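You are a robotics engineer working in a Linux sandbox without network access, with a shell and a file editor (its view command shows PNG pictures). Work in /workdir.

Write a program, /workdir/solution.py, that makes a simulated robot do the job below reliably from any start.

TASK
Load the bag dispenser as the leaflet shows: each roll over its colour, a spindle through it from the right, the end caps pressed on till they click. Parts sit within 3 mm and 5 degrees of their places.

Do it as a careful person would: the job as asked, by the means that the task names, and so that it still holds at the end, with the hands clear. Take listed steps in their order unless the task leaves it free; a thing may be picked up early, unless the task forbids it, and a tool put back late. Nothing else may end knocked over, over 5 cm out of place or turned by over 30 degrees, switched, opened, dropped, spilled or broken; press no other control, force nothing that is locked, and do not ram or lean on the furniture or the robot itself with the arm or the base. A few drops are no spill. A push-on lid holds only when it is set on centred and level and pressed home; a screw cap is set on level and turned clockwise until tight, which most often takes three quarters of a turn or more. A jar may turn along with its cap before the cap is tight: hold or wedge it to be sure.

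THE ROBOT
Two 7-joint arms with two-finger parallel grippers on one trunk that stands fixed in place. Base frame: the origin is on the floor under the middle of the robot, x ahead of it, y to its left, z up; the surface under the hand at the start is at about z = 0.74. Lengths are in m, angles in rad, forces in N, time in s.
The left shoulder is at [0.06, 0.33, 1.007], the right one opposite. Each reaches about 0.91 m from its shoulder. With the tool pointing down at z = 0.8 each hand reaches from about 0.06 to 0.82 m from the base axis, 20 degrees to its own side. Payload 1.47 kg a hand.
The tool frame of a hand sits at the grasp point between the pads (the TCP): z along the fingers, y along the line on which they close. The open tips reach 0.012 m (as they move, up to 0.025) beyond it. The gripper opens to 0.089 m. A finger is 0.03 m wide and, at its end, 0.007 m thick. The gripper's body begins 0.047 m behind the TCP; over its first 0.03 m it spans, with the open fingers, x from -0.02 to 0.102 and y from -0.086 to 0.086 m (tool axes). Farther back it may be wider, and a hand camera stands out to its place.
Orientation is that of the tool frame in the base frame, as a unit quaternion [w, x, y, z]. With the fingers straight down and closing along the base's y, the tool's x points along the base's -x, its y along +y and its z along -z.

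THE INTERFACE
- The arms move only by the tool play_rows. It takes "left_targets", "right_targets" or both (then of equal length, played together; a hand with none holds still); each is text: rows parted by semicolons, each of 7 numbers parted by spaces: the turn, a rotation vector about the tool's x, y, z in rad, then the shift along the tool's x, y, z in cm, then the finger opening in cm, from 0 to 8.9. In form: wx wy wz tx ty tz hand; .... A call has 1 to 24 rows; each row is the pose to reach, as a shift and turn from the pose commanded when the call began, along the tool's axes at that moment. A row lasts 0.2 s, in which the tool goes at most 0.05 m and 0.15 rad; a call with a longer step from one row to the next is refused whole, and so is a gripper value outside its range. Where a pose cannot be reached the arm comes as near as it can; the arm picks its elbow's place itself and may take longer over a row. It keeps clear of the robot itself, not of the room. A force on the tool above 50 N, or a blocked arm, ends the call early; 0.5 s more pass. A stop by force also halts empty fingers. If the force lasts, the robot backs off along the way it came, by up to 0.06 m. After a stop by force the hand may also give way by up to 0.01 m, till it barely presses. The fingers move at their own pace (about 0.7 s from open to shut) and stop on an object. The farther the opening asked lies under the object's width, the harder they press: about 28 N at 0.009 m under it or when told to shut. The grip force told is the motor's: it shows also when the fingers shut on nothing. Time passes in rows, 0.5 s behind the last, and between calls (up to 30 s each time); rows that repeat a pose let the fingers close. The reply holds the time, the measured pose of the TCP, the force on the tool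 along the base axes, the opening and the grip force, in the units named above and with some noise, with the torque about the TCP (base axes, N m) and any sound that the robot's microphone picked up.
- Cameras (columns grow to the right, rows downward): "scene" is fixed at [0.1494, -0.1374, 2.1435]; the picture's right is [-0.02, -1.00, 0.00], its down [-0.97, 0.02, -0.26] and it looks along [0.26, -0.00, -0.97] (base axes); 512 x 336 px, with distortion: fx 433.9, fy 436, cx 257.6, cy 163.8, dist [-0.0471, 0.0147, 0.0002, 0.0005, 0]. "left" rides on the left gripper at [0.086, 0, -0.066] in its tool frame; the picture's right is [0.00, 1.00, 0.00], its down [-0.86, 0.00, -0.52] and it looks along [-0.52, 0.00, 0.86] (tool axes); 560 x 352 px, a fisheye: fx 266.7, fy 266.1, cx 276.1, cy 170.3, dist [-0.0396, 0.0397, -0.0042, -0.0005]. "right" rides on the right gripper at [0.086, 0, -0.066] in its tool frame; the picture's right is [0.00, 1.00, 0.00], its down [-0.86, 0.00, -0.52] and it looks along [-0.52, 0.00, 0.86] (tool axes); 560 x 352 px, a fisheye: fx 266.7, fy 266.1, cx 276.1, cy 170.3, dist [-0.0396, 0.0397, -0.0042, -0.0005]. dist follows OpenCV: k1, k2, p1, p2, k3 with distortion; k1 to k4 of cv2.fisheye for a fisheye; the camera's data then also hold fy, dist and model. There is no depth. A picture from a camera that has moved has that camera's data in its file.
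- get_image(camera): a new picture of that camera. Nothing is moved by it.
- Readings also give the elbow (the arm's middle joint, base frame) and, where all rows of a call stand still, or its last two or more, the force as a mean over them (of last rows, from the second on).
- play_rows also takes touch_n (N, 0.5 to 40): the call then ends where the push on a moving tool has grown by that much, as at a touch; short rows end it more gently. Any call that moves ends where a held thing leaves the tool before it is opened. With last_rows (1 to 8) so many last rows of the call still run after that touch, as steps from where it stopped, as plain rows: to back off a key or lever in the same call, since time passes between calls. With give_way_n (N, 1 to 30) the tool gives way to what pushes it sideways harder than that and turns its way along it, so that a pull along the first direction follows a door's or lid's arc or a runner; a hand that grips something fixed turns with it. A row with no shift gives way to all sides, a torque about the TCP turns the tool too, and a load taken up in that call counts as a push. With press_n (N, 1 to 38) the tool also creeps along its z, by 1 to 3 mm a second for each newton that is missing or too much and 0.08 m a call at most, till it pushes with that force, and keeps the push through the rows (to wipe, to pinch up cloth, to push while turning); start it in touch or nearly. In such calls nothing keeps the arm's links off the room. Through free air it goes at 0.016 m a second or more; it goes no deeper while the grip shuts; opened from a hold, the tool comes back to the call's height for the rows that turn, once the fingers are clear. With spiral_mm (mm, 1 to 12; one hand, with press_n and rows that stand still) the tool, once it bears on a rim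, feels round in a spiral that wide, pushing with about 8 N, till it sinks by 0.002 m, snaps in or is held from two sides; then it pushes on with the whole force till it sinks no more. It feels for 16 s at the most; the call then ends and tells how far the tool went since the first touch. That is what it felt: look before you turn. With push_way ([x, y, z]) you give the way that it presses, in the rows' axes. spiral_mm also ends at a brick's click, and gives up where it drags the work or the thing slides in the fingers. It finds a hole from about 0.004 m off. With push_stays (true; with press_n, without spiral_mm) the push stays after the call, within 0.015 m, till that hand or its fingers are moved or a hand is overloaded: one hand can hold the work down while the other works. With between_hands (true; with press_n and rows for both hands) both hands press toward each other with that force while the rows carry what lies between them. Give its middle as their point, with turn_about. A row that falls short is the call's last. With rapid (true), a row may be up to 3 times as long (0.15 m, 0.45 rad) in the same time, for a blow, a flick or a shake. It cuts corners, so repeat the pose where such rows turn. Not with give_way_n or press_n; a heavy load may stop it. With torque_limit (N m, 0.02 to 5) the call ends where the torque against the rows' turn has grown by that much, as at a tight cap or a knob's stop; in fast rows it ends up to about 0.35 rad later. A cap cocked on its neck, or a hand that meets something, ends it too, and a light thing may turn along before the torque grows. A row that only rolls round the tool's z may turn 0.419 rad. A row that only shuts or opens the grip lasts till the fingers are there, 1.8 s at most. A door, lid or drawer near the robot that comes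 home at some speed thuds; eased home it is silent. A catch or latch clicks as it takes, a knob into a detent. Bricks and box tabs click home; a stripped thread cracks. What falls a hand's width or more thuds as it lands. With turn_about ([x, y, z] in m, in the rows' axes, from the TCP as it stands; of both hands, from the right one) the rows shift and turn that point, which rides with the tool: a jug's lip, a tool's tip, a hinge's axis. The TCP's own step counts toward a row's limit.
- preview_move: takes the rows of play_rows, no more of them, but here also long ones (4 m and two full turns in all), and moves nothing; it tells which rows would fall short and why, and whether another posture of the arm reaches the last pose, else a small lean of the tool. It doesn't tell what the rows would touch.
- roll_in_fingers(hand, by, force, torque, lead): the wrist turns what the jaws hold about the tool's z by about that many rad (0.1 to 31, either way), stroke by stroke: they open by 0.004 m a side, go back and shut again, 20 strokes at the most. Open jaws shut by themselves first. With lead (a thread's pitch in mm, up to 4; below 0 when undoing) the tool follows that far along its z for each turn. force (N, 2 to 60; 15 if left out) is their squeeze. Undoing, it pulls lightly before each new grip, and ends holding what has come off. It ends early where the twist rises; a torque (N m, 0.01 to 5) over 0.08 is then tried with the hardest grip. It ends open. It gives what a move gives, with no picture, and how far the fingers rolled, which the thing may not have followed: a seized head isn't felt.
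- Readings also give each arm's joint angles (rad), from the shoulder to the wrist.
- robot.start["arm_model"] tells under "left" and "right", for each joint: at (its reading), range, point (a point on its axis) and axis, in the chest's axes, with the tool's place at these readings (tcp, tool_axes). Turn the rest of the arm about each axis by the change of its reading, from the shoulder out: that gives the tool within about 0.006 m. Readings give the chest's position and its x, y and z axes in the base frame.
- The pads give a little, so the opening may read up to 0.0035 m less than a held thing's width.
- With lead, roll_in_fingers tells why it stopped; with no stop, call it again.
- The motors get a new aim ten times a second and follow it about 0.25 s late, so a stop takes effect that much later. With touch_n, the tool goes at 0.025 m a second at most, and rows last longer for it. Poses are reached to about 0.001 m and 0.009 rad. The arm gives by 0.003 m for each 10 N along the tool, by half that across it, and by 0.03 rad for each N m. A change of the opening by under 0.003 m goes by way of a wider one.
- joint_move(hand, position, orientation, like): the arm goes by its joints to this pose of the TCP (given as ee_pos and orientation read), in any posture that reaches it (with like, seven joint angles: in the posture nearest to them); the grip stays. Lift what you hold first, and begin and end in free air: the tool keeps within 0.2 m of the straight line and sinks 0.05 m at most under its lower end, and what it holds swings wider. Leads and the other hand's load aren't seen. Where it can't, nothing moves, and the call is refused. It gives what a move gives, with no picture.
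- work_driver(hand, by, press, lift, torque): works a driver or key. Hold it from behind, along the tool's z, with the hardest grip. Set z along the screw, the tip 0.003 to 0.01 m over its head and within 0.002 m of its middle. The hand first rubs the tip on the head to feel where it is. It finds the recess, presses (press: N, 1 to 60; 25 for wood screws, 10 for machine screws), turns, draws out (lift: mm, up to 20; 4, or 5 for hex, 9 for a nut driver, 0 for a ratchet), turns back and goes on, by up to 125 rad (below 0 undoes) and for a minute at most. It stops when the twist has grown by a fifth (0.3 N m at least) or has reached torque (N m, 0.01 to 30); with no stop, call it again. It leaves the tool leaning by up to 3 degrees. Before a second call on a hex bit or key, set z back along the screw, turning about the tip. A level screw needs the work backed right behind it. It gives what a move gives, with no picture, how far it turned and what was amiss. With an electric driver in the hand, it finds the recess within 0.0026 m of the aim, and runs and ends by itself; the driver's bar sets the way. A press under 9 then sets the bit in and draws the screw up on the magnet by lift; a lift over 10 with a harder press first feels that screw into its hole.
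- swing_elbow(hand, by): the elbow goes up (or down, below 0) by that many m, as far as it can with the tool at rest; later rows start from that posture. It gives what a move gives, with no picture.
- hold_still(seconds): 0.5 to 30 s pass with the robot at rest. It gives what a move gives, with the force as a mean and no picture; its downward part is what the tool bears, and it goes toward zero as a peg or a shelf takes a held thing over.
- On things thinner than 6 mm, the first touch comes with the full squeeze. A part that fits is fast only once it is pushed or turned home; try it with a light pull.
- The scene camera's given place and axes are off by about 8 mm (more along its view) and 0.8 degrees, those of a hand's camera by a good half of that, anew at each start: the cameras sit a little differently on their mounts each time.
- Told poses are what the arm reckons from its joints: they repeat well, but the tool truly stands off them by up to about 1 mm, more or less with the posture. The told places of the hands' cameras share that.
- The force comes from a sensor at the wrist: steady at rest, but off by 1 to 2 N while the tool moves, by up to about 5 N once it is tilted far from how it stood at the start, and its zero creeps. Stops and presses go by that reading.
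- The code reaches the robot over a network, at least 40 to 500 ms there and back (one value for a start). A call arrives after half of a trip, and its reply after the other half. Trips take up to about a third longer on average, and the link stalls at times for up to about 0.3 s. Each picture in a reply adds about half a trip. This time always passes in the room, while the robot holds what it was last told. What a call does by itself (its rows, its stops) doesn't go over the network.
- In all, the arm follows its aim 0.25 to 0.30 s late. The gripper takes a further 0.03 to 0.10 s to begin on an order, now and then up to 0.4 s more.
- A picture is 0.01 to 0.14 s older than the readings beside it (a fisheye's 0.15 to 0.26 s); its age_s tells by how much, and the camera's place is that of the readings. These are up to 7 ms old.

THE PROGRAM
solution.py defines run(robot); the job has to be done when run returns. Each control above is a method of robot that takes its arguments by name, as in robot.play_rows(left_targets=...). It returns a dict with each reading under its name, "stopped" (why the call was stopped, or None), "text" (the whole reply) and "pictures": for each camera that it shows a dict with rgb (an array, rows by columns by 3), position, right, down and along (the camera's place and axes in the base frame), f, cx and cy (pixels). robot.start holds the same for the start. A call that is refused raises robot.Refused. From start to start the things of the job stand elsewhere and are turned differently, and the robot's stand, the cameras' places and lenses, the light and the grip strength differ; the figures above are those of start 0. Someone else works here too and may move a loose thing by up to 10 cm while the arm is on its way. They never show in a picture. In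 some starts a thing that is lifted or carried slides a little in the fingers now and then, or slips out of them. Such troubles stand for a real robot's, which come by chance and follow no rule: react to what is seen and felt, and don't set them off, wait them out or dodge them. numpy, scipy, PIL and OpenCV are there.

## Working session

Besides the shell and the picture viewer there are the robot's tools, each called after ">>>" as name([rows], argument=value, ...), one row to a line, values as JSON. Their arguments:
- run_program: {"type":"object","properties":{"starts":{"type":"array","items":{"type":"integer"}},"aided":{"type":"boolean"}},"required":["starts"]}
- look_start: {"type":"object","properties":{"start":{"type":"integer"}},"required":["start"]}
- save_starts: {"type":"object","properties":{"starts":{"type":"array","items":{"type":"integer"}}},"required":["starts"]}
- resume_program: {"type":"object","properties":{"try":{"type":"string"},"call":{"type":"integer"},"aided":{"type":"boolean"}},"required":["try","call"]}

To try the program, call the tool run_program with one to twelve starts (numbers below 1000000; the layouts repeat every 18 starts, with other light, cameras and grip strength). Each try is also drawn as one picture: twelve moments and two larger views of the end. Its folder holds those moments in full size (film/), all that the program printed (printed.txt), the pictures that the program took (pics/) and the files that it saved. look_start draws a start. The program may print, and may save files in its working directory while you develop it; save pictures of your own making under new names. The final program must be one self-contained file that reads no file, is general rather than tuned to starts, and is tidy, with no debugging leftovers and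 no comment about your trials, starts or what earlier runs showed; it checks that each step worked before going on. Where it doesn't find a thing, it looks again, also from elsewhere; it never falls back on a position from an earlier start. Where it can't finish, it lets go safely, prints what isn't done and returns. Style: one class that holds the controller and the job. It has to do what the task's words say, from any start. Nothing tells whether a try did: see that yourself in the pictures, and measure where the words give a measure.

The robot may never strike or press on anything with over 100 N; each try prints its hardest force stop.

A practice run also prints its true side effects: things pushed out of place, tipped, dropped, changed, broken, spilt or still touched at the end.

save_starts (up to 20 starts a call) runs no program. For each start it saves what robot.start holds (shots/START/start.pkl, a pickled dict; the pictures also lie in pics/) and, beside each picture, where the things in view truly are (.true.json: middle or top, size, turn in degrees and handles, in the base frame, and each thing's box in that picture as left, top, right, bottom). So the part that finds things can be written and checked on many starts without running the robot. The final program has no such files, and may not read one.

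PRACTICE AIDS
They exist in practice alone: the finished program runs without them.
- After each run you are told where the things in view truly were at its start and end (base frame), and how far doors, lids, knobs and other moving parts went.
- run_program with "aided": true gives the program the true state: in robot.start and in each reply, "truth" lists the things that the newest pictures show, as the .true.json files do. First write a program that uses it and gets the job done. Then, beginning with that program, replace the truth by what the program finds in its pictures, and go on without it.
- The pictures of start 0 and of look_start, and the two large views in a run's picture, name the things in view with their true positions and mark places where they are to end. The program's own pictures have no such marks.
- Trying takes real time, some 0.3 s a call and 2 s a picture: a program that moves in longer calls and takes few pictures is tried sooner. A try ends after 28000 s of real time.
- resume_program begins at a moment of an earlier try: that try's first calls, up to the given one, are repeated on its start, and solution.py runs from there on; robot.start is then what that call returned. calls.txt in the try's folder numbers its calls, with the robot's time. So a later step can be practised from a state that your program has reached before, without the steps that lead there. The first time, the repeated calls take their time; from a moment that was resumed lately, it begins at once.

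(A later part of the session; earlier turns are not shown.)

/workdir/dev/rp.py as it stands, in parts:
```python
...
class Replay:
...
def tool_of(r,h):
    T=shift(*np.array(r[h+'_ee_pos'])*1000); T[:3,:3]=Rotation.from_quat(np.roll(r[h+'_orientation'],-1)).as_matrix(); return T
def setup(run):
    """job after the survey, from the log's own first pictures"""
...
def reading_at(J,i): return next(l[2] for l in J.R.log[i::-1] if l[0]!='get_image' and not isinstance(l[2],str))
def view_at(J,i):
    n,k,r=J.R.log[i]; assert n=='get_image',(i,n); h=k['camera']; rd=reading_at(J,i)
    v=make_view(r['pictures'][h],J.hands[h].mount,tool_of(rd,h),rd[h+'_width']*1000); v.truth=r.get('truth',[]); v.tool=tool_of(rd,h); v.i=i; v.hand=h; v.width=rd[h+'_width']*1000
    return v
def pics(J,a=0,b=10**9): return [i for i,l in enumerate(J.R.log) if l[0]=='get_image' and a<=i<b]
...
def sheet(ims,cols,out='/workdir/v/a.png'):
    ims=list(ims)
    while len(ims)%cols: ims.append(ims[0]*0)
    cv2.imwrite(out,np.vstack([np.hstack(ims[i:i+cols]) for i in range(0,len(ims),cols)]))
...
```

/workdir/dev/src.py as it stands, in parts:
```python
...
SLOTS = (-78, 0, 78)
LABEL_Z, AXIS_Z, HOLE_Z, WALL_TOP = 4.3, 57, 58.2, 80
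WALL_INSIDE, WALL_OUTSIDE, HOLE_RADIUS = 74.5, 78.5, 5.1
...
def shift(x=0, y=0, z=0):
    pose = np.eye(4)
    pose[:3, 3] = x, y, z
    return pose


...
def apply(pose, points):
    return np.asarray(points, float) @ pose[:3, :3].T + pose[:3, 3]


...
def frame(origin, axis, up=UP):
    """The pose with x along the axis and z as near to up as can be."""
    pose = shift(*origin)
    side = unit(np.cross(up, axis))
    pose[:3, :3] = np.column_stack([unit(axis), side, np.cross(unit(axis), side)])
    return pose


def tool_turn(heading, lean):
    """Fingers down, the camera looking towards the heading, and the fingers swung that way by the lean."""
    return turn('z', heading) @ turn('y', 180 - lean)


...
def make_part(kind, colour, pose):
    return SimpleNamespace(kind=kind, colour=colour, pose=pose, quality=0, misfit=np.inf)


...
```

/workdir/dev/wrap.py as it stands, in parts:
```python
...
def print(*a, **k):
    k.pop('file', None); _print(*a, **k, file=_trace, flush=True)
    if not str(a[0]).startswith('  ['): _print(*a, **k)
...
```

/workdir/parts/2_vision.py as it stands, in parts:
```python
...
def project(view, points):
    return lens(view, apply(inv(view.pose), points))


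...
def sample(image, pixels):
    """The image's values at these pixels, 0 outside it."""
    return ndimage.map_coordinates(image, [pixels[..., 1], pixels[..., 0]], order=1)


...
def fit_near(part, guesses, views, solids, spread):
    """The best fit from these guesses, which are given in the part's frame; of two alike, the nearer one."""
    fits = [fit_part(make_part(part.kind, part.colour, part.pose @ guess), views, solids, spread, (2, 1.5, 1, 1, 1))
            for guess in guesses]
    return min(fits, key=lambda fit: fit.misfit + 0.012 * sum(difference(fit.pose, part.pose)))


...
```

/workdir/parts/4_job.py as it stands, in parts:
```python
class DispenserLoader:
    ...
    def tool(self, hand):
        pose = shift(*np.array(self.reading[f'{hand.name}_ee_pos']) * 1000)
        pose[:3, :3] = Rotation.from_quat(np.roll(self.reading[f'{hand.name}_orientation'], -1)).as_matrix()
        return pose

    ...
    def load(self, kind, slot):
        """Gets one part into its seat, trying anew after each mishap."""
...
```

>>> run_program(starts=[21,22,23,24], aided=true)

```text
start 21: the program ran to its end; ended at 1640 s after 815 calls; force stops 0; side effects: none; picture: runs/010_start21/film.png
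truly, at the start (base frame, m): green bag roll middle [0.742, 0.145, 0.769], turned 2.0 degrees; spindle middle [0.549, -0.412, 0.761], turned -36.0 degrees; black bag roll middle [0.586, 0.138, 0.769], turned 2.0 degrees; spindle middle [0.598, -0.447, 0.761], turned -36.0 degrees; blue bag roll middle [0.664, 0.142, 0.769], turned 2.0 degrees; spindle middle [0.646, -0.482, 0.761], turned 144.0 degrees; end cap middle [0.432, -0.038, 0.753], turned 100.0 degrees; end cap middle [0.563, 0.037, 0.753], turned 54.0 degrees; end cap middle [0.692, -0.01, 0.753], turned 76.0 degrees; roll board middle [0.664, 0.142, 0.744], turned -88.0 degrees
truly, at the end (base frame, m): green bag roll middle [0.482, -0.176, 0.797], turned 0.0 degrees; spindle middle [0.482, -0.181, 0.797], turned 0.0 degrees; black bag roll middle [0.56, -0.175, 0.797], turned 0.0 degrees; spindle middle [0.522, -0.32, 0.79], turned 32.0 degrees; blue bag roll middle [0.638, -0.175, 0.797], turned -180.0 degrees; spindle middle [0.638, -0.18, 0.797], turned -180.0 degrees; end cap middle [0.482, -0.086, 0.797], turned 180.0 degrees; end cap middle [0.563, 0.037, 0.753], turned 54.0 degrees; end cap middle [0.638, -0.086, 0.797], turned 180.0 degrees; yellow cloth middle [0.372, 0.586, 0.757], its own corners [[0.291, 0.613, 0.741], [0.308, 0.533, 0.741], [0.489, 0.538, 0.741], [0.344, 0.66, 0.769]], 28% lying open; pink cloth middle [0.542, 0.588, 0.759], its own corners [[0.475, 0.647, 0.741], [0.534, 0.601, 0.741], [0.563, 0.47, 0.741], [0.502, 0.645, 0.753]], 22% lying open; squeegee strip middle [0.525, -0.615, 0.747], turned -2.0 degrees; hair comb middle [0.525, -0.66, 0.754], turned 2.0 degrees; spindle rest middle [0.618, -0.478, 0.752], turned -122.0 degrees; front castor middle [0.652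, -0.609, 0.747], turned 3.0 degrees; front castor middle [0.65, -0.657, 0.747], turned -5.0 degrees
Trying again: the spindle is fast on the dispenser.
Trying again: the spindle is fast on the dispenser.
Trying again: the spindle is fast on the dispenser.
Trying again: the spindle is fast on the dispenser.
Trying again: the spindle is fast on the dispenser.
Trying again: the spindle is fast on the dispenser.
Trying again: the right hand did not get there: out of reach.
Trying again: the spindle is fast on the dispenser.
Trying again: the spindle is fast on the dispenser.
Trying again: the fingers met something on the way down to the spindle.
Trying again: the fingers met something on the way down to the spindle.
Trying again: the fingers met something on the way down to the spindle.
Trying again: the fingers met something on the way down to the spindle.
Trying again: the fingers met something on the way down to the spindle.
Trying again: the fingers met something on the way down to the spindle.
Trying again: the fingers met something on the way down to the spindle.
Trying again: the fingers met something on the way down to the spindle.
Trying again: the fingers met something on the way down to the spindle.
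Trying again: the fingers met something on the way down to the spindle.
Not done, or not seen in its place: middle spindle, middle cap.
calls 816 pictures 234 cpu 159

start 22: the program ran to its end; ended at 684 s after 333 calls; force stops 0; side effects: none; picture: runs/010_start22/film.png
truly, at the start (base frame, m): green bag roll middle [0.699, 0.094, 0.769], turned -23.0 degrees; spindle middle [0.43, -0.439, 0.761], turned -8.0 degrees; black bag roll middle [0.555, 0.154, 0.769], turned -23.0 degrees; spindle middle [0.489, -0.447, 0.761], turned -8.0 degrees; blue bag roll middle [0.627, 0.124, 0.769], turned -23.0 degrees; spindle middle [0.547, -0.455, 0.761], turned 172.0 degrees; end cap middle [0.56, -0.017, 0.753], turned 99.0 degrees; end cap middle [0.668, -0.06, 0.753], turned 92.0 degrees; end cap middle [0.715, -0.011, 0.753], turned 121.0 degrees
truly, at the end (base frame, m): green bag roll middle [0.533, -0.176, 0.797], turned -180.0 degrees; spindle middle [0.689, -0.18, 0.797], turned 0.0 degrees; black bag roll middle [0.608, -0.173, 0.797], turned 180.0 degrees; spindle middle [0.61, -0.18, 0.797], turned -180.0 degrees; blue bag roll middle [0.689, -0.175, 0.797], turned 0.0 degrees; spindle middle [0.533, -0.181, 0.797], turned -180.0 degrees; end cap middle [0.533, -0.086, 0.797], turned 179.0 degrees; end cap middle [0.609, -0.086, 0.797], turned 0.0 degrees; end cap middle [0.689, -0.086, 0.797], turned -180.0 degrees; yellow cloth middle [0.422, 0.586, 0.757], its own corners [[0.341, 0.613, 0.741], [0.358, 0.533, 0.741], [0.539, 0.538, 0.741], [0.394, 0.66, 0.769]], 28% lying open; spindle rest middle [0.49, -0.44, 0.752], turned -98.0 degrees; pink cloth middle [0.592, 0.588, 0.759], its own corners [[0.525, 0.647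, 0.741], [0.584, 0.601, 0.741], [0.613, 0.47, 0.741], [0.552, 0.645, 0.753]], 22% lying open; squeegee strip middle [0.575, -0.615, 0.747], turned -2.0 degrees; hair comb middle [0.575, -0.66, 0.754], turned 2.0 degrees; front castor middle [0.702, -0.609, 0.747], turned 3.0 degrees; front castor middle [0.7, -0.657, 0.747], turned -5.0 degrees
Trying again: there is no clear way for the left hand.
The dispenser is loaded.
calls 334 pictures 94 cpu 61

start 23: the program ran to its end; ended at 616 s after 308 calls; force stops 0; side effects: none; picture: runs/010_start23/film.png
truly, at the start (base frame, m): green bag roll middle [0.626, 0.168, 0.769], turned 12.0 degrees; spindle middle [0.442, -0.39, 0.761], turned -1.0 degrees; black bag roll middle [0.473, 0.134, 0.769], turned 12.0 degrees; spindle middle [0.502, -0.391, 0.761], turned -1.0 degrees; blue bag roll middle [0.549, 0.151, 0.769], turned 12.0 degrees; spindle middle [0.561, -0.392, 0.761], turned 179.0 degrees; end cap middle [0.546, -0.037, 0.753], turned 67.0 degrees; end cap middle [0.621, -0.007, 0.753], turned 56.0 degrees; end cap middle [0.72, -0.004, 0.753], turned 75.0 degrees; roll board middle [0.549, 0.151, 0.744], turned -77.0 degrees; spindle rest middle [0.502, -0.383, 0.752], turned -91.0 degrees
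truly, at the end (base frame, m): green bag roll middle [0.532, -0.176, 0.797], turned 0.0 degrees; spindle middle [0.689, -0.181, 0.797], turned 0.0 degrees; black bag roll middle [0.611, -0.175, 0.797], turned 180.0 degrees; spindle middle [0.611, -0.181, 0.797], turned 0.0 degrees; blue bag roll middle [0.688, -0.175, 0.797], turned 0.0 degrees; spindle middle [0.533, -0.181, 0.797], turned 180.0 degrees; end cap middle [0.533, -0.086, 0.797], turned 176.0 degrees; end cap middle [0.611, -0.086, 0.797], turned 0.0 degrees; end cap middle [0.689, -0.086, 0.797], turned 180.0 degrees; yellow cloth middle [0.422, 0.585, 0.757], its own corners [[0.342, 0.613, 0.741], [0.358, 0.533, 0.741], [0.54, 0.538, 0.741], [0.394, 0.66, 0.769]], 28% lying open; spindle rest middle [0.502, -0.383, 0.752], turned -91.0 degrees; pink cloth middle [0.592, 0.588, 0.759], its own corners [[0.525, 0.647, 0.741], [0.584, 0.601, 0.741], [0.613, 0.469, 0.741], [0.552, 0.645, 0.753]], 22% lying open; squeegee strip middle [0.575, -0.615, 0.747], turned -2.0 degrees; hair comb middle [0.575, -0.66, 0.754], turned 2.0 degrees; front castor middle [0.702, -0.609, 0.747], turned 3.0 degrees; front castor middle [0.7, -0.657, 0.747], turned -5.0 degrees
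Trying again: there is no clear way for the left hand.
The dispenser is loaded.
calls 309 pictures 90 cpu 60

start 24: the program ran to its end; ended at 674 s after 327 calls; force stops 0; side effects: none; picture: runs/010_start24/film.png
truly, at the start (base frame, m): green bag roll middle [0.559, 0.155, 0.769], turned 26.0 degrees; spindle middle [0.525, -0.44, 0.761], turned -7.0 degrees; black bag roll middle [0.419, 0.086, 0.769], turned 26.0 degrees; spindle middle [0.584, -0.448, 0.761], turned -7.0 degrees; blue bag roll middle [0.489, 0.121, 0.769], turned 26.0 degrees; spindle middle [0.642, -0.455, 0.761], turned 173.0 degrees; end cap middle [0.559, -0.017, 0.753], turned 66.0 degrees; end cap middle [0.574, -0.061, 0.753], turned 120.0 degrees; end cap middle [0.67, 0.011, 0.753], turned 71.0 degrees; roll board middle [0.489, 0.121, 0.744], turned -64.0 degrees; spindle rest middle [0.584, -0.44, 0.752], turned -97.0 degrees
truly, at the end (base frame, m): green bag roll middle [0.532, -0.175, 0.797], turned 0.0 degrees; spindle middle [0.532, -0.181, 0.797], turned 180.0 degrees; black bag roll middle [0.609, -0.174, 0.797], turned 179.0 degrees; spindle middle [0.689, -0.18, 0.797], turned 0.0 degrees; blue bag roll middle [0.69, -0.174, 0.797], turned 0.0 degrees; spindle middle [0.611, -0.18, 0.797], turned -180.0 degrees; end cap middle [0.533, -0.086, 0.797], turned 178.0 degrees; end cap middle [0.611, -0.086, 0.797], turned 179.0 degrees; end cap middle [0.689, -0.086, 0.797], turned -180.0 degrees; yellow cloth middle [0.422, 0.586, 0.757], its own corners [[0.341, 0.613, 0.741], [0.358, 0.533, 0.741], [0.539, 0.538, 0.741], [0.394, 0.66, 0.769]], 28% lying open; pink cloth middle [0.592, 0.588, 0.759], its own corners [[0.525,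 0.647, 0.741], [0.584, 0.601, 0.741], [0.613, 0.47, 0.741], [0.552, 0.645, 0.753]], 22% lying open; spindle rest middle [0.586, -0.44, 0.752], turned -97.0 degrees; squeegee strip middle [0.575, -0.615, 0.747], turned -2.0 degrees; hair comb middle [0.575, -0.66, 0.754], turned 2.0 degrees; front castor middle [0.702, -0.609, 0.747], turned 3.0 degrees; front castor middle [0.7, -0.657, 0.747], turned -5.0 degrees
Trying again: there is no clear way for the left hand.
The dispenser is loaded.
calls 328 pictures 94 cpu 61
```

```bash
cd /workdir/dev; python sm.py 010 | cut -c1-700; grep -n -m1 "Trying" ../runs/010_start21/trace.txt; python - <<'E'
T=open('/workdir/runs/010_start21/trace.txt').read().splitlines()
i=next(i for i,l in enumerate(T) if 'Trying' in l)
print('\n'.join(l[:170] for l in T[i-14:i+14]))
E
```

```text
== 010_start21
    Trying again: the spindle is fast on the dispenser.
    Trying again: the spindle is fast on the dispenser.
    Trying again: the spindle is fast on the dispenser.
    Trying again: the spindle is fast on the dispenser.
    Trying again: the spindle is fast on the dispenser.
    Trying again: the spindle is fast on the dispenser.
    Trying again: the right hand did not get there: out of reach.
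    Trying again: the spindle is fast on the dispenser.
    Trying again: the spindle is fast on the dispenser.
    Trying again: the fingers met something on the way down to the spindle.
    Trying again: the fingers met something on the way down to the spindle.
    Trying again: the fingers met something on the way down to the spindle.
    Trying again: the fingers met something on the way down to the spindle.
    Trying again: the fingers met something on the way down to the spindle.
    Trying again: the fingers met something on the way down to the spindle.
    Trying again: the fingers met something on the way down to the spindle.
    Trying again: the fingers met something on the way down to the spindle.
    Trying again: the fingers met something on the way down to the spindle.
    Trying again: the fingers met something on the way down to the spindle.
    Not done, or not seen in its place: middle spindle, middle cap.
    calls 816 pictures 234 cpu 159
    rol@27:e(-0.3,2.9) centre_roll e(1.5,2.3) centre_roll e(-3.8,1.5) centre_roll e(-0.3,1.3) FAIL | rol@92:e(0.9,0.1) FAIL | rol@112:e(0.4,-1.8) centre_roll e(1.,0.3) FAIL | spi@145:A 149 0 e(-0.,-0.6) FAIL | spi@176:A 167 A 149 6 A 149 4 3 e(inf,inf) e(inf,inf) ? ? ? ? ? ? ? A 149 A 149 2 FAIL | spi@488:A 149 0 e(0.1,-0.2) FAIL | cap@547:e(-0.,0.4) FAIL | cap@579:e(1.,0.) FAIL | spi@615:e(1.3,-0.3) e(1.7,0.3) FAIL | e(1.1,-0.8) e(3.9,0.6) centre_roll e(-0.5,0.7) e(-0.8,1.8) centre_roll e(1.5,1.8) centre_roll e(-0.3,0.9) e(inf,inf) e(-0.5,-0.3) e(0.2,-0.4)  swings 52
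== 010_start22
    Trying again: there is no clear way for the left hand.
    The dispenser is loaded.
    calls 334 pictures 94 cpu 61
    rol@28:e(0.8,2.9) e(0.9,2.9) centre_roll e(0.4,1.5) FAIL | rol@66:e(1.9,-1.1) centre_roll e(0.2,-1.4) FAIL | rol@103:e(1.,0.7) FAIL | spi@124:A 149 2 e(0.,-0.2) FAIL | spi@154:A 149 1 e(0.2,1.2) FAIL | spi@184:A 148 1 e(-0.3,-0.1) FAIL | cap@212:e(0.1,1.1) FAIL | cap@241:e(0.6,-0.1) FAIL | cap@271:e(-0.1,1.2) FAIL | e(0.1,1.) e(0.1,-0.1) e(-0.2,1.4) e(1.3,1.) e(-0.5,-2.3) centre_roll e(-1.3,-1.3) e(1.,1.4) e(-0.4,-0.4) e(0.,0.7) e(0.4,-0.3)  swings 2
== 010_start23
    Trying again: there is no clear way for the left hand.
    The dispenser is loaded.
    calls 309 pictures 90 cpu 60
    rol@27:e(1.,3.5) e(1.1,3.5) centre_roll e(0.2,2.4) centre_roll e(0.5,0.6) FAIL | rol@78:e(0.4,0.4) FAIL | rol@99:e(1.,0.7) FAIL | spi@119:A 148 1 e(-0.4,-0.2) FAIL | spi@150:A 148 1 e(-0.3,-0.5) FAIL | spi@178:A 149 1 e(-0.1,-0.5) FAIL | cap@206:e(-0.2,0.6) FAIL | cap@235:e(1.,0.5) FAIL | cap@264:e(1.1,1.) FAIL | e(1.3,0.3) e(0.5,0.7) e(0.7,0.7) e(0.7,-0.2) e(0.1,0.7) e(0.2,0.2) e(-0.8,-0.7) e(-0.2,-0.7) e(-0.1,-0.5)  swings 2
== 010_start24
    Trying again: there is no clear way for the left hand.
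    The dispenser is loaded.
    calls 328 pictures 94 cpu 61
    rol@30:e(1.5,3.) e(1.5,3.2) centre_roll e(1.2,3.5) centre_roll e(-0.3,2.4) FAIL | rol@79:e(1.,1.7) centre_roll e(-0.7,-0.2) FAIL | rol@113:e(0.3,-0.1) FAIL | spi@135:A 148 1 e(-0.7,0.2) FAIL | spi@164:A 149 0 e(-0.5,-1.) FAIL | spi@193:A 148 0 e(-0.2,-0.8) FAIL | cap@224:e(0.5,0.9) FAIL | cap@253:e(0.2,0.6) FAIL | cap@282:e(0.5,-0.1) FAIL | e(0.9,0.3) e(0.5,0.) e(0.3,-0.) e(0.1,-0.4) e(-0.5,-1.6) e(-0.8,1.2) e(-1.2,-0.) e(-0.2,-0.5) e(-0.1,-0.5)  swings 4
95:Trying again: the spindle is fast on the dispenser.
  [235-236] advance ['right', -24] 23.73 (0.0s)
  [236-237] advance ['right', 3] 4.33 (0.0s)
  [237-238] advance ['right', -24] 24.13 (0.0s)
  [239-240] advance ['right', 3] 3.33 (0.0s)
  [245-245] seat_error ['right', 'spindle', 0] [inf inf inf] (0.1s)
  [247-247] seat_error ['right', 'spindle', 0] [inf inf inf] (0.1s)
  [243-249] check ['spindle', 0] False (0.8s)
  [251-257] inspect ['spindle', 'orange']  (3.1s)
  [257-263] inspect ['spindle', 'orange']  (2.6s)
  [263-269] inspect ['spindle', 'orange']  (5.5s)
  [271-277] inspect ['spindle', 'orange']  (3.2s)
  [277-283] inspect ['spindle', 'orange'] [ 539.1 -363.4  757.4] axis [14.9 94.9 27.9] q 0.73 | err [-10.3   9.8 -19.1] yaw -80.9 tilt 59 (2.5s)
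  [283-283] best_grasp ['right', 'spindle'] cost 8.5 grip [-10.   0.  20.] axis [-100.    0.    0.] z [ 14.6  25.7 -95.5] y [-97.8  18.3 -10. ] (0.3s)
  [283-289] take ['right', 'spindle']  (0.2s)
Trying again: the spindle is fast on the dispenser.
  [295-301] inspect ['spindle', 'orange'] [ 538.9 -367.5  757.8] axis [14.7 95.3 26.7] q 0.85 | err [  3.3   7.  -19.6] yaw -87.7 tilt 59 (2.4s)
  [301-301] best_grasp ['right', 'spindle'] cost 3.8 grip [-8.  0. 22.] axis [-94.    0.   34.2] z [  9.4  57.3 -81.4] y [-98.8  15.4  -0.6] (0.2s)
  [301-306] take ['right', 'spindle']  (0.1s)
Trying again: the spindle is fast on the dispenser.
  [312-319] inspect ['spindle', 'orange'] [ 540.  -366.3  757.6] axis [14.  95.2 27.1] q 0.82 | err [  1.9   8.2 -19.5] yaw 89.6 tilt 59 (2.7s)
  [319-319] best_grasp ['right', 'spindle'] cost 5.9 grip [-8.  0. 22.] axis [-94.    0.   34.2] z [ 10.2  57.5 -81.2] y [-98.8  15.1  -1.7] (0.2s)
  [319-325] take ['right', 'spindle']  (0.1s)
Trying again: the spindle is fast on the dispenser.
  [331-338] inspect ['spindle', 'orange'] [ 540.8 -366.3  757.5] axis [13.4 95.3 27.2] q 0.81 | err [  2.2   8.2 -19.5] yaw 90.0 tilt 59 (2.6s)
  [338-338] best_grasp ['right', 'spindle'] cost 8.2 grip [-10.   0.  20.] axis [-100.    0.    0.] z [ -0.7  27.5 -96.1] y [-99.1  12.7   4.4] (0.3s)
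  [338-343] take ['right', 'spindle']  (0.1s)
Trying again: the spindle is fast on the dispenser.
  [349-355] inspect ['spindle', 'orange'] [ 540.1 -378.9  756.9] axis [12.9 95.9 25.4] q 0.87 | err [  1.    6.1 -18.6] yaw 89.4 tilt 61 (2.2s)
```

View /workdir/runs/010_start21/film.png

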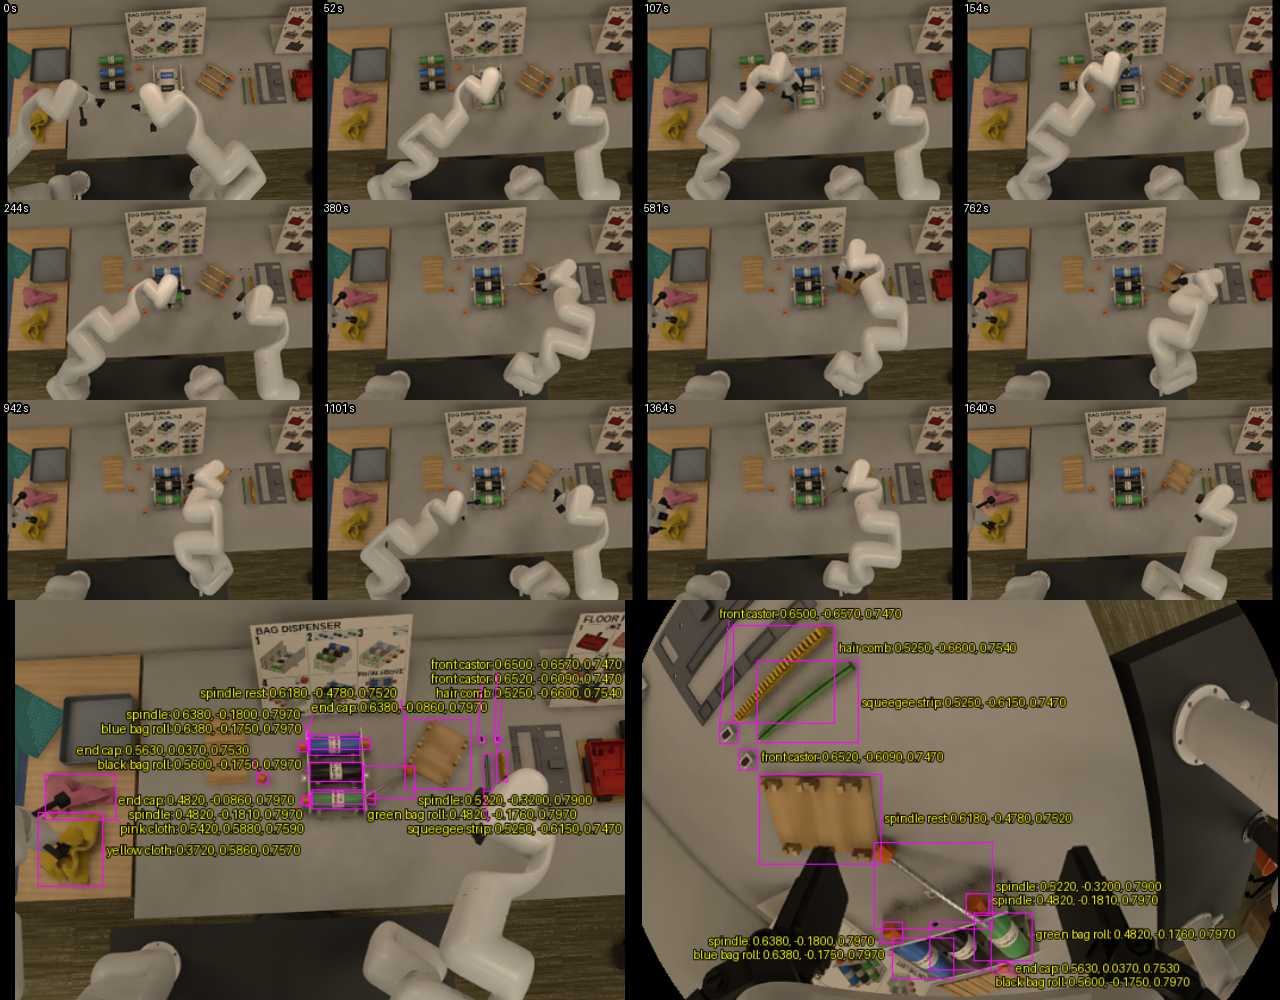

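```bash
cd /workdir/dev; cat > tr.py <<'E'
# tr.py RUN a b hand name
from rp import *
R=Replay(sys.argv[1]); h=sys.argv[4]; name=sys.argv[5] if len(sys.argv)>5 else None
for i in range(int(sys.argv[2]),int(sys.argv[3])):
    n,k,r=R.log[i]
    if isinstance(r,str): print(i,n,r); continue
    T=tool_of(r,h) if h+'_ee_pos' in r else T
    tr=[t for t in r.get('truth',[]) if name and name in t['name'] and 'centre' in t]
    tr=sorted(tr,key=lambda t:norm(np.array(t['centre'])*1000-T[:3,3]))[:1]
    tr=[(np.round(np.array(t['centre'])*1000).astype(int).tolist(),t.get('tilt'),t.get('yaw')) for t in tr]
    if n=='get_image': print(i,'img',k['camera'],*tr); continue
    if n=='play_rows' and h+'_targets' not in k: print(i,'other hand'); continue
    print(i,n[:5],np.round(T[:3,3],1),np.round(T[:3,2]*100).astype(int),'F',np.array(r[h+'_ft_force']),round(r[h+'_width']*1000,1),k.get('touch_n',''),(r['stopped'] or '')[30:62],r.get('heard') or '',*tr,np.degrees(r[h+'_joint angles']).round().astype(int) if len(sys.argv)>6 else '')
E
python tr.py 010_start21 184 245 right spindle; sed -n 66,82p ../runs/010_start21/trace.txt | cut -c1-170; python rp.py 010_start21 184 246 1
```

```text
184 play_ [ 519.2 -534.7  846.9] [-25  25 -94] F [ 0.1  0.  -0.1] 42.3    ([598, -447, 761], 90, -36.0) 
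185 play_ [ 528.8 -547.3  830.6] [ 19  30 -93] F [-0.2  0.  -0.1] 42.3    ([598, -447, 761], 90, -36.0) 
186 img right ([598, -447, 761], 90, -36.0)
187 play_ [ 534.  -540.2  807.4] [ 19  30 -93] F [0.  0.2 0.2] 42.3    ([598, -447, 761], 90, -36.0) 
188 play_ [ 540.5 -529.6  774.4] [ 19  30 -93] F [-0.1  0.   0.1] 42.3 5   ([598, -447, 761], 90, -36.0) 
189 play_ [ 540.5 -529.3  774.7] [ 19  31 -93] F [-0.1  0.   0.1] 26.9    ([599, -447, 761], 90, -36.0) 
190 play_ [ 559.1 -456.   811.2] [  0  34 -94] F [-0.2 -0.2 -0.4] 26.9    ([602, -441, 752], 0, -126.0) 
191 img right ([602, -441, 752], 0, -126.0)
192 play_ [ 559.  -455.8  811.1] [  0  33 -95] F [-0.1  0.1 -0.3] 26.9    ([602, -441, 752], 0, -126.0) 
193 img right ([602, -441, 752], 0, -126.0)
194 play_ [ 558.8 -456.1  811.6] [  1  33 -94] F [ 0.   0.1 -0.3] 26.9    ([602, -441, 752], 0, -126.0) 
195 img right ([602, -441, 752], 0, -126.0)
196 play_ [ 557.9 -455.9  811.4] [  2  34 -94] F [ 0.   0.1 -0.6] 26.9    ([602, -441, 752], 0, -126.0) 
197 img right ([602, -441, 752], 0, -126.0)
198 play_ [ 558.  -456.6  811.1] [  3  36 -93] F [ 0.   0.2 -0.4] 26.9    ([602, -441, 752], 0, -126.0) 
199 img right ([602, -441, 752], 0, -126.0)
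200 play_ [ 557.1 -456.3  810.9] [  4  37 -93] F [ 0.   0.  -0.7] 26.9    ([602, -441, 752], 0, -126.0) 
201 img right ([602, -441, 752], 0, -126.0)
202 play_ [ 557.  -456.8  810.4] [  5  41 -91] F [ 0.1  0.1 -0.5] 26.9    ([602, -441, 752], 0, -126.0) 
203 play_ [ 555.9 -447.3  810.3] [  5  41 -91] F [ 0.1 -0.9 -0.3] 26.9 5  the force on the tool changed b  ([602, -441, 752], 0, -126.0) 
204 play_ [ 558.  -455.7  809.8] [  4  41 -91] F [-0.1  0.2 -0.5] 26.9    ([602, -441, 752], 0, -126.0) 
205 img right ([602, -441, 752], 0, -126.0)
206 play_ [ 556.9 -458.3  810.5] [  4  41 -91] F [-0.1  0.2 -0.5] 26.9    ([602, -441, 752], 0, -126.0) 
207 play_ [ 557.  -458.2  810.5] [  4  41 -91] F [-0.1  0.2 -0.5] 26.9    ([602, -441, 752], 0, -126.0) 
208 play_ [ 556.6 -458.3  810. ] [  5  39 -92] F [ 0.   0.2 -0.6] 26.9    ([602, -441, 752], 0, -126.0) 
209 img right ([602, -441, 752], 0, -126.0)
210 play_ [ 556.1 -458.6  810.6] [  5  42 -91] F [ 0.   0.1 -0.4] 26.9    ([602, -441, 752], 0, -126.0) 
211 img right ([602, -441, 752], 0, -126.0)
212 play_ [ 556.  -459.5  810.2] [  4  45 -89] F [-0.1  0.  -0.4] 26.9    ([602, -441, 752], 0, -126.0) 
213 img right ([602, -441, 752], 0, -126.0)
214 play_ [ 556.4 -459.   810.1] [  5  47 -88] F [-0.1  0.1 -0.5] 26.9    ([602, -441, 752], 0, -126.0) 
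215 img right ([602, -441, 752], 0, -126.0)
216 play_ [ 556.4 -459.8  808.2] [  4  50 -86] F [-0.1  0.1 -0.7] 26.9    ([602, -441, 752], 0, -126.0) 
217 play_ [ 556.4 -459.7  808.4] [  4  50 -86] F [-0.1  0.  -0.5] 26.9    ([602, -441, 752], 0, -126.0) 
218 img right ([602, -441, 752], 0, -126.0)
219 play_ [ 556.2 -459.6  808.1] [  5  53 -85] F [-0.1  0.1 -0.5] 26.9    ([602, -441, 752], 0, -126.0) 
220 play_ [ 555.4 -432.5  808. ] [  5  53 -85] F [-0.2  0.  -0.4] 26.9 5   ([602, -441, 752], 0, -126.0) 
221 play_ [ 556.9 -309.5  809.9] [  5  54 -84] F [ 0.2 -3.9  2.6] 25.5 8   ([570, -222, 846], 57, -95.0) 
222 play_ [ 556.9 -309.   809.9] [  6  54 -84] F [ 0.2 -3.6  3.1] 25.5    ([570, -222, 846], 57, -95.0) 
223 play_ [ 557.1 -308.2  808.8] [  6  54 -84] F [ 0.3 -3.2  3.3] 25.5    ([569, -222, 847], 56, -95.0) 
224 play_ [ 556.3 -289.5  807.7] [  6  53 -84] F [-0.1  0.2 -0.6] 25.5 5  the force on the tool changed b  ([567, -227, 868], 36, -97.0) 
225 play_ [ 556.9 -307.8  807.9] [  5  53 -84] F [ 0.1  0.2 -0.4] 25.5    ([567, -245, 868], 36, -96.0) 
226 play_ [ 556.4 -460.5  807.9] [  5  53 -84] F [-0.1  0.1 -0.4] 25.5    ([602, -441, 752], 0, -126.0) 
227 img right ([602, -441, 752], 0, -126.0)
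228 play_ [ 556.5 -460.2  808. ] [  5  53 -84] F [ 0.   0.2 -0.4] 25.5    ([602, -441, 752], 0, -126.0) 
229 play_ [ 555.7 -460.3  809. ] [  5  52 -85] F [-0.1  0.2 -0.5] 25.5    ([602, -441, 752], 0, -126.0) 
230 img right ([602, -441, 752], 0, -126.0)
231 play_ [ 554.8 -459.5  809.7] [  7  47 -88] F [ 0.1  0.1 -0.3] 25.5    ([602, -441, 752], 0, -126.0) 
232 img right ([602, -441, 752], 0, -126.0)
233 play_ [ 556.  -459.5  810.5] [  7  49 -87] F [ 0.   0.1 -0.5] 25.5    ([602, -441, 752], 0, -126.0) 
234 play_ [ 555.9 -431.5  810.3] [  7  49 -87] F [-0.2 -0.1 -0.4] 25.5 5   ([602, -441, 752], 0, -126.0) 
235 play_ [ 555.8 -306.6  810.1] [  8  49 -87] F [-0.1  0.1 -0.6] 25.5 8   ([569, -241, 867], 39, -99.0) 
236 play_ [ 555.5 -287.2  810.2] [  7  49 -87] F [ 0.  -0.4  0. ] 25.5 5  the force on the tool changed b  ([568, -222, 867], 39, -99.0) 
237 play_ [ 555.5 -307.   809.9] [  7  49 -87] F [-0.2  0.1 -0.5] 25.5    ([568, -242, 867], 39, -99.0) 
238 play_ [ 555.3 -307.7  809.9] [  8  50 -86] F [ 0.   0.3 -0.6] 25.5    ([568, -243, 867], 38, -99.0) 
239 play_ [ 555.6 -286.4  810.7] [  8  50 -86] F [ 0.  -0.4  0. ] 25.5 5  the force on the tool changed b  ([569, -222, 868], 38, -99.0) 
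240 play_ [ 556.4 -286.5  810.6] [  8  50 -86] F [-0.1  0.1 -0.1] 27.7    ([562, -293, 800], 59, -108.0) 
241 play_ [ 556.3 -286.5  810.6] [  8  50 -86] F [-0.1  0.1  0. ] 41.7    ([562, -293, 800], 59, -108.0) 
242 play_ [ 551.1 -315.9  862.4] [  8  50 -86] F [ 0.  -0.1 -0.1] 41.7    ([562, -293, 800], 59, -108.0) 
243 play_ [ 554.6 -256.5  894.3] [   0    0 -100] F [-0.1  0.  -0.1] 88.8    ([562, -293, 800], 59, -108.0) 
244 img right ([562, -293, 800], 59, -108.0)
  [184-190] take ['right', 'spindle']  (0.1s)
  [191-192] measure_held ['right'] grip [-9.5  0.  17.1] axis [-168.2    0.    61.2] | err [-0.8 -1.7  2.5] yaw -7.1 tilt 91 (0.2s)
  [192-202] aim_spindle ['right'] grip [-9.5  0.  17.1] axis [-161.9   23.4   72.7] | err [-11.6  -0.8  -3. ] yaw 13.0 tilt 89 (1.6s)
  [203-204] advance ['right'] 167.07 (0.0s)
  [204-205] advance ['right'] 175.47 (0.0s)
  [205-206] measure_held ['right'] grip [-11.   -0.5  18.2] axis [-161.9   23.4   72.7] | err [-10.7   1.1  -3.4] yaw 27.2 tilt 87 (0.2s)
  [208-219] aim_spindle ['right'] grip [-11.   -0.5  18.2] axis [-149.4   23.8   95.7] | err [-11.5   2.2 -15.3] yaw 55.0 tilt 81 (1.6s)
  [220-221] advance ['right'] 148.98 (0.0s)
  [221-222] advance ['right', -24] 25.97 (0.0s)
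  [224-225] advance ['right', 3] 5.98 (0.0s)
  [225-226] advance ['right', -24] 24.27 (0.0s)
  [226-227] advance ['right'] 176.98 (0.0s)
  [227-228] measure_held ['right'] grip [-11.   -0.5  18.2] axis [-149.4   23.8   95.7] | err [ -6.8  39.8 -69.7] yaw -84.0 tilt 36 (0.2s)
  [229-233] aim_spindle ['right'] grip [-11.   -0.5  18.2] axis [-153.3   32.2   86.6] | err [ -9.1  36.  -67.3] yaw -81.3 tilt 40 (0.3s)
  [234-235] advance ['right'] 148.63 (0.0s)
  [235-236] advance ['right', -24] 23.73 (0.0s)
  [236-237] advance ['right', 3] 4.33 (0.0s)
```

View /workdir/v/a.png

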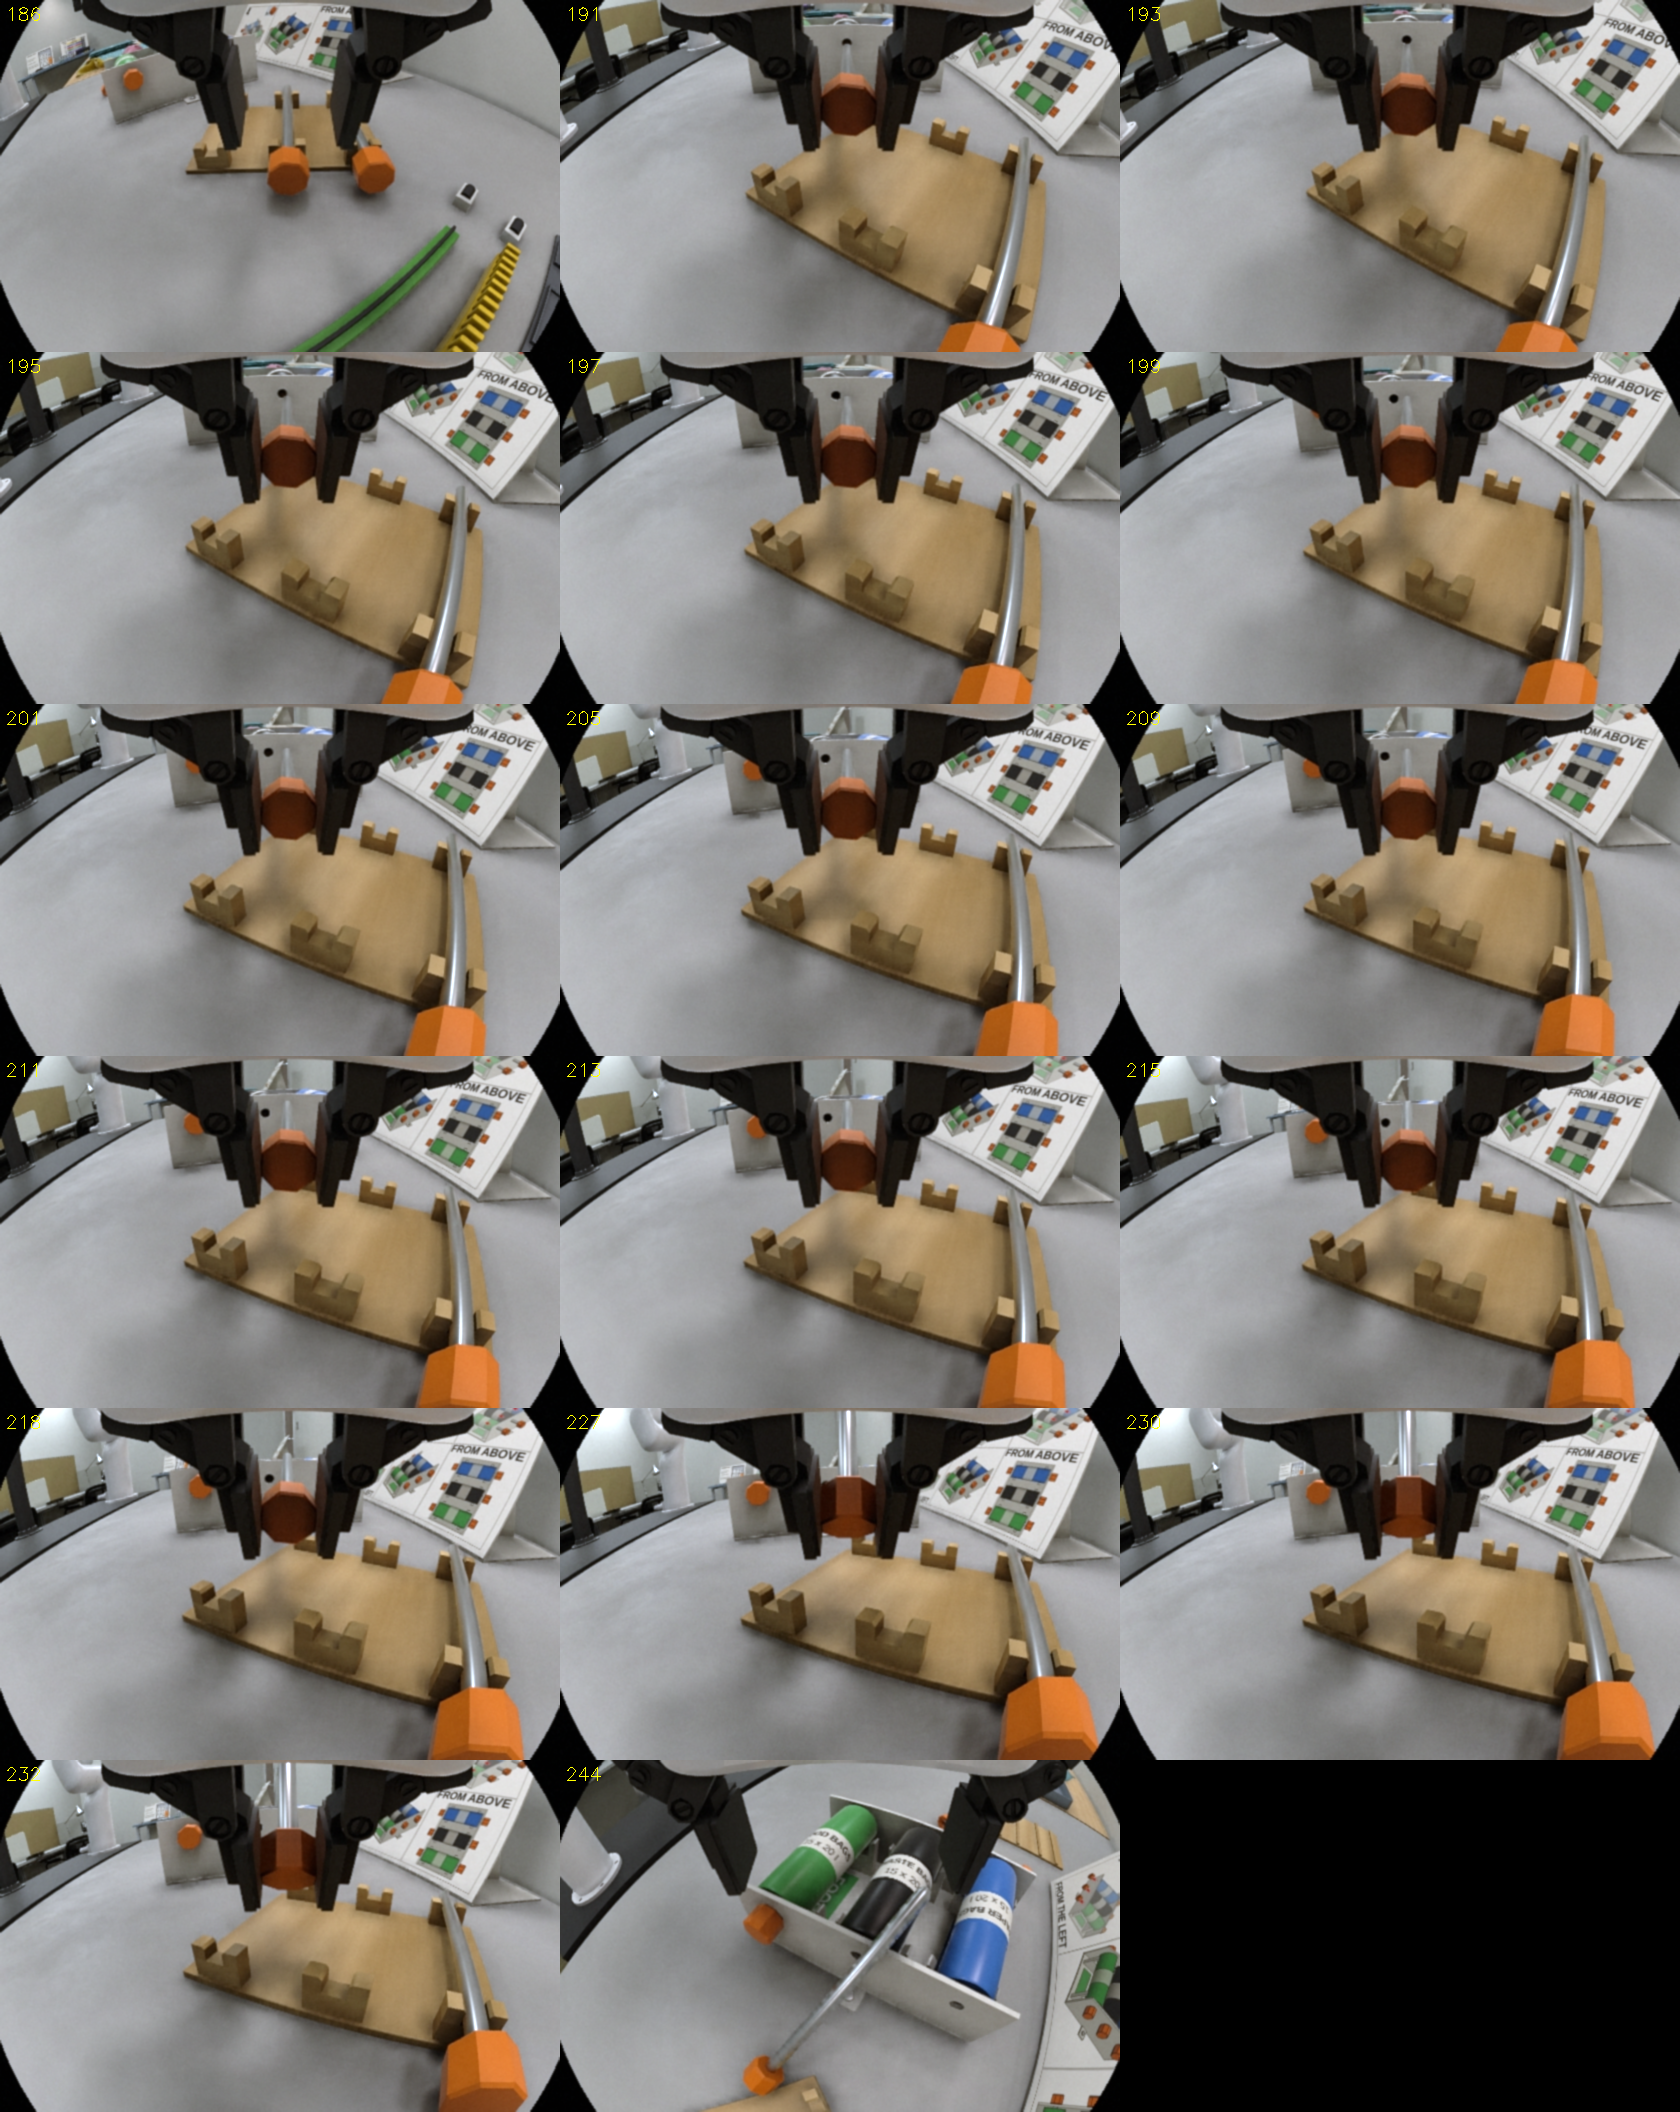

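```bash
cd /workdir/dev; cat > aims.py <<'E'
from rp import *
import os
def collect(runs):
    out=[]
    for run in runs:
        J=setup(run); H=J.hands['right']
        for i in pics(J,27):
            if J.R.log[i][1]['camera']!='right': continue
            rd=reading_at(J,i)
            if not 22<rd['right_width']*1000<30: continue
            v=view_at(J,i); loc=apply(inv(H.dispenser),v.tool[:3,3])
            if not -295<loc[1]<-265: continue
            slot=min(SLOTS,key=lambda s:abs(s-loc[0])); hole=frame(apply(H.dispenser,(slot,-WALL_OUTSIDE,HOLE_Z)),H.dispenser[:3,1])
            t=[t for t in v.truth if t['name']=='spindle' and t['centre'][2]>.775 and t['centre'][1]*1000<hole[1,3]-40]
            if not t: continue
            t=t[0]; c=np.array(t['centre'])*1000
            part=make_part('spindle','orange',v.tool@shift(-10,0,20)@tool_turn(0,20).T)
            part=fit_near(part,[shift(x,0,z) for x in(-3,0,3) for z in(-4,0,4)],[v],[],(1.5,.5,3,0,0,0))
            out.append(SimpleNamespace(v=v,hole=hole,pose=part.pose,c=c,tilt=t.get('tilt'),run=run))
    return out
if __name__=='__main__':
    A=collect(sys.argv[1:])
    for a in A: a.v.layers={}
    old=pickle.load(open('aims.pkl','rb')) if os.path.exists('aims.pkl') else []
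    A=[a for a in old if a.run not in sys.argv[1:]]+A
    pickle.dump(A,open('aims.pkl','wb')); print(len(A))
E
python aims.py 008_start19 009_start19 009_start20 010_start21 010_start22 010_start23 010_start24
cat > t2.py <<'E'
from rp import *
A=pickle.load(open('aims.pkl','rb'))
st=np.arange(-18,18,0.25); pl=np.stack(np.meshgrid([0],-st,-st,indexing='ij'),-1)[0].transpose(1,0,2)
ims=[]
for a in A:
    px=project(a.v,apply(a.hole,pl)); im=np.stack([sample(a.v.rgb[...,k],px) for k in(2,1,0)],-1)
    im=np.clip(im/np.median(im[:60])*150,0,255).astype(np.uint8).copy(); cv2.putText(im,f'{a.run[-2:]}:{a.v.i}',(2,12),0,.4,(0,255,255),1); ims.append(im)
sheet(ims,12)
E
python t2.py
```

```text
80
```

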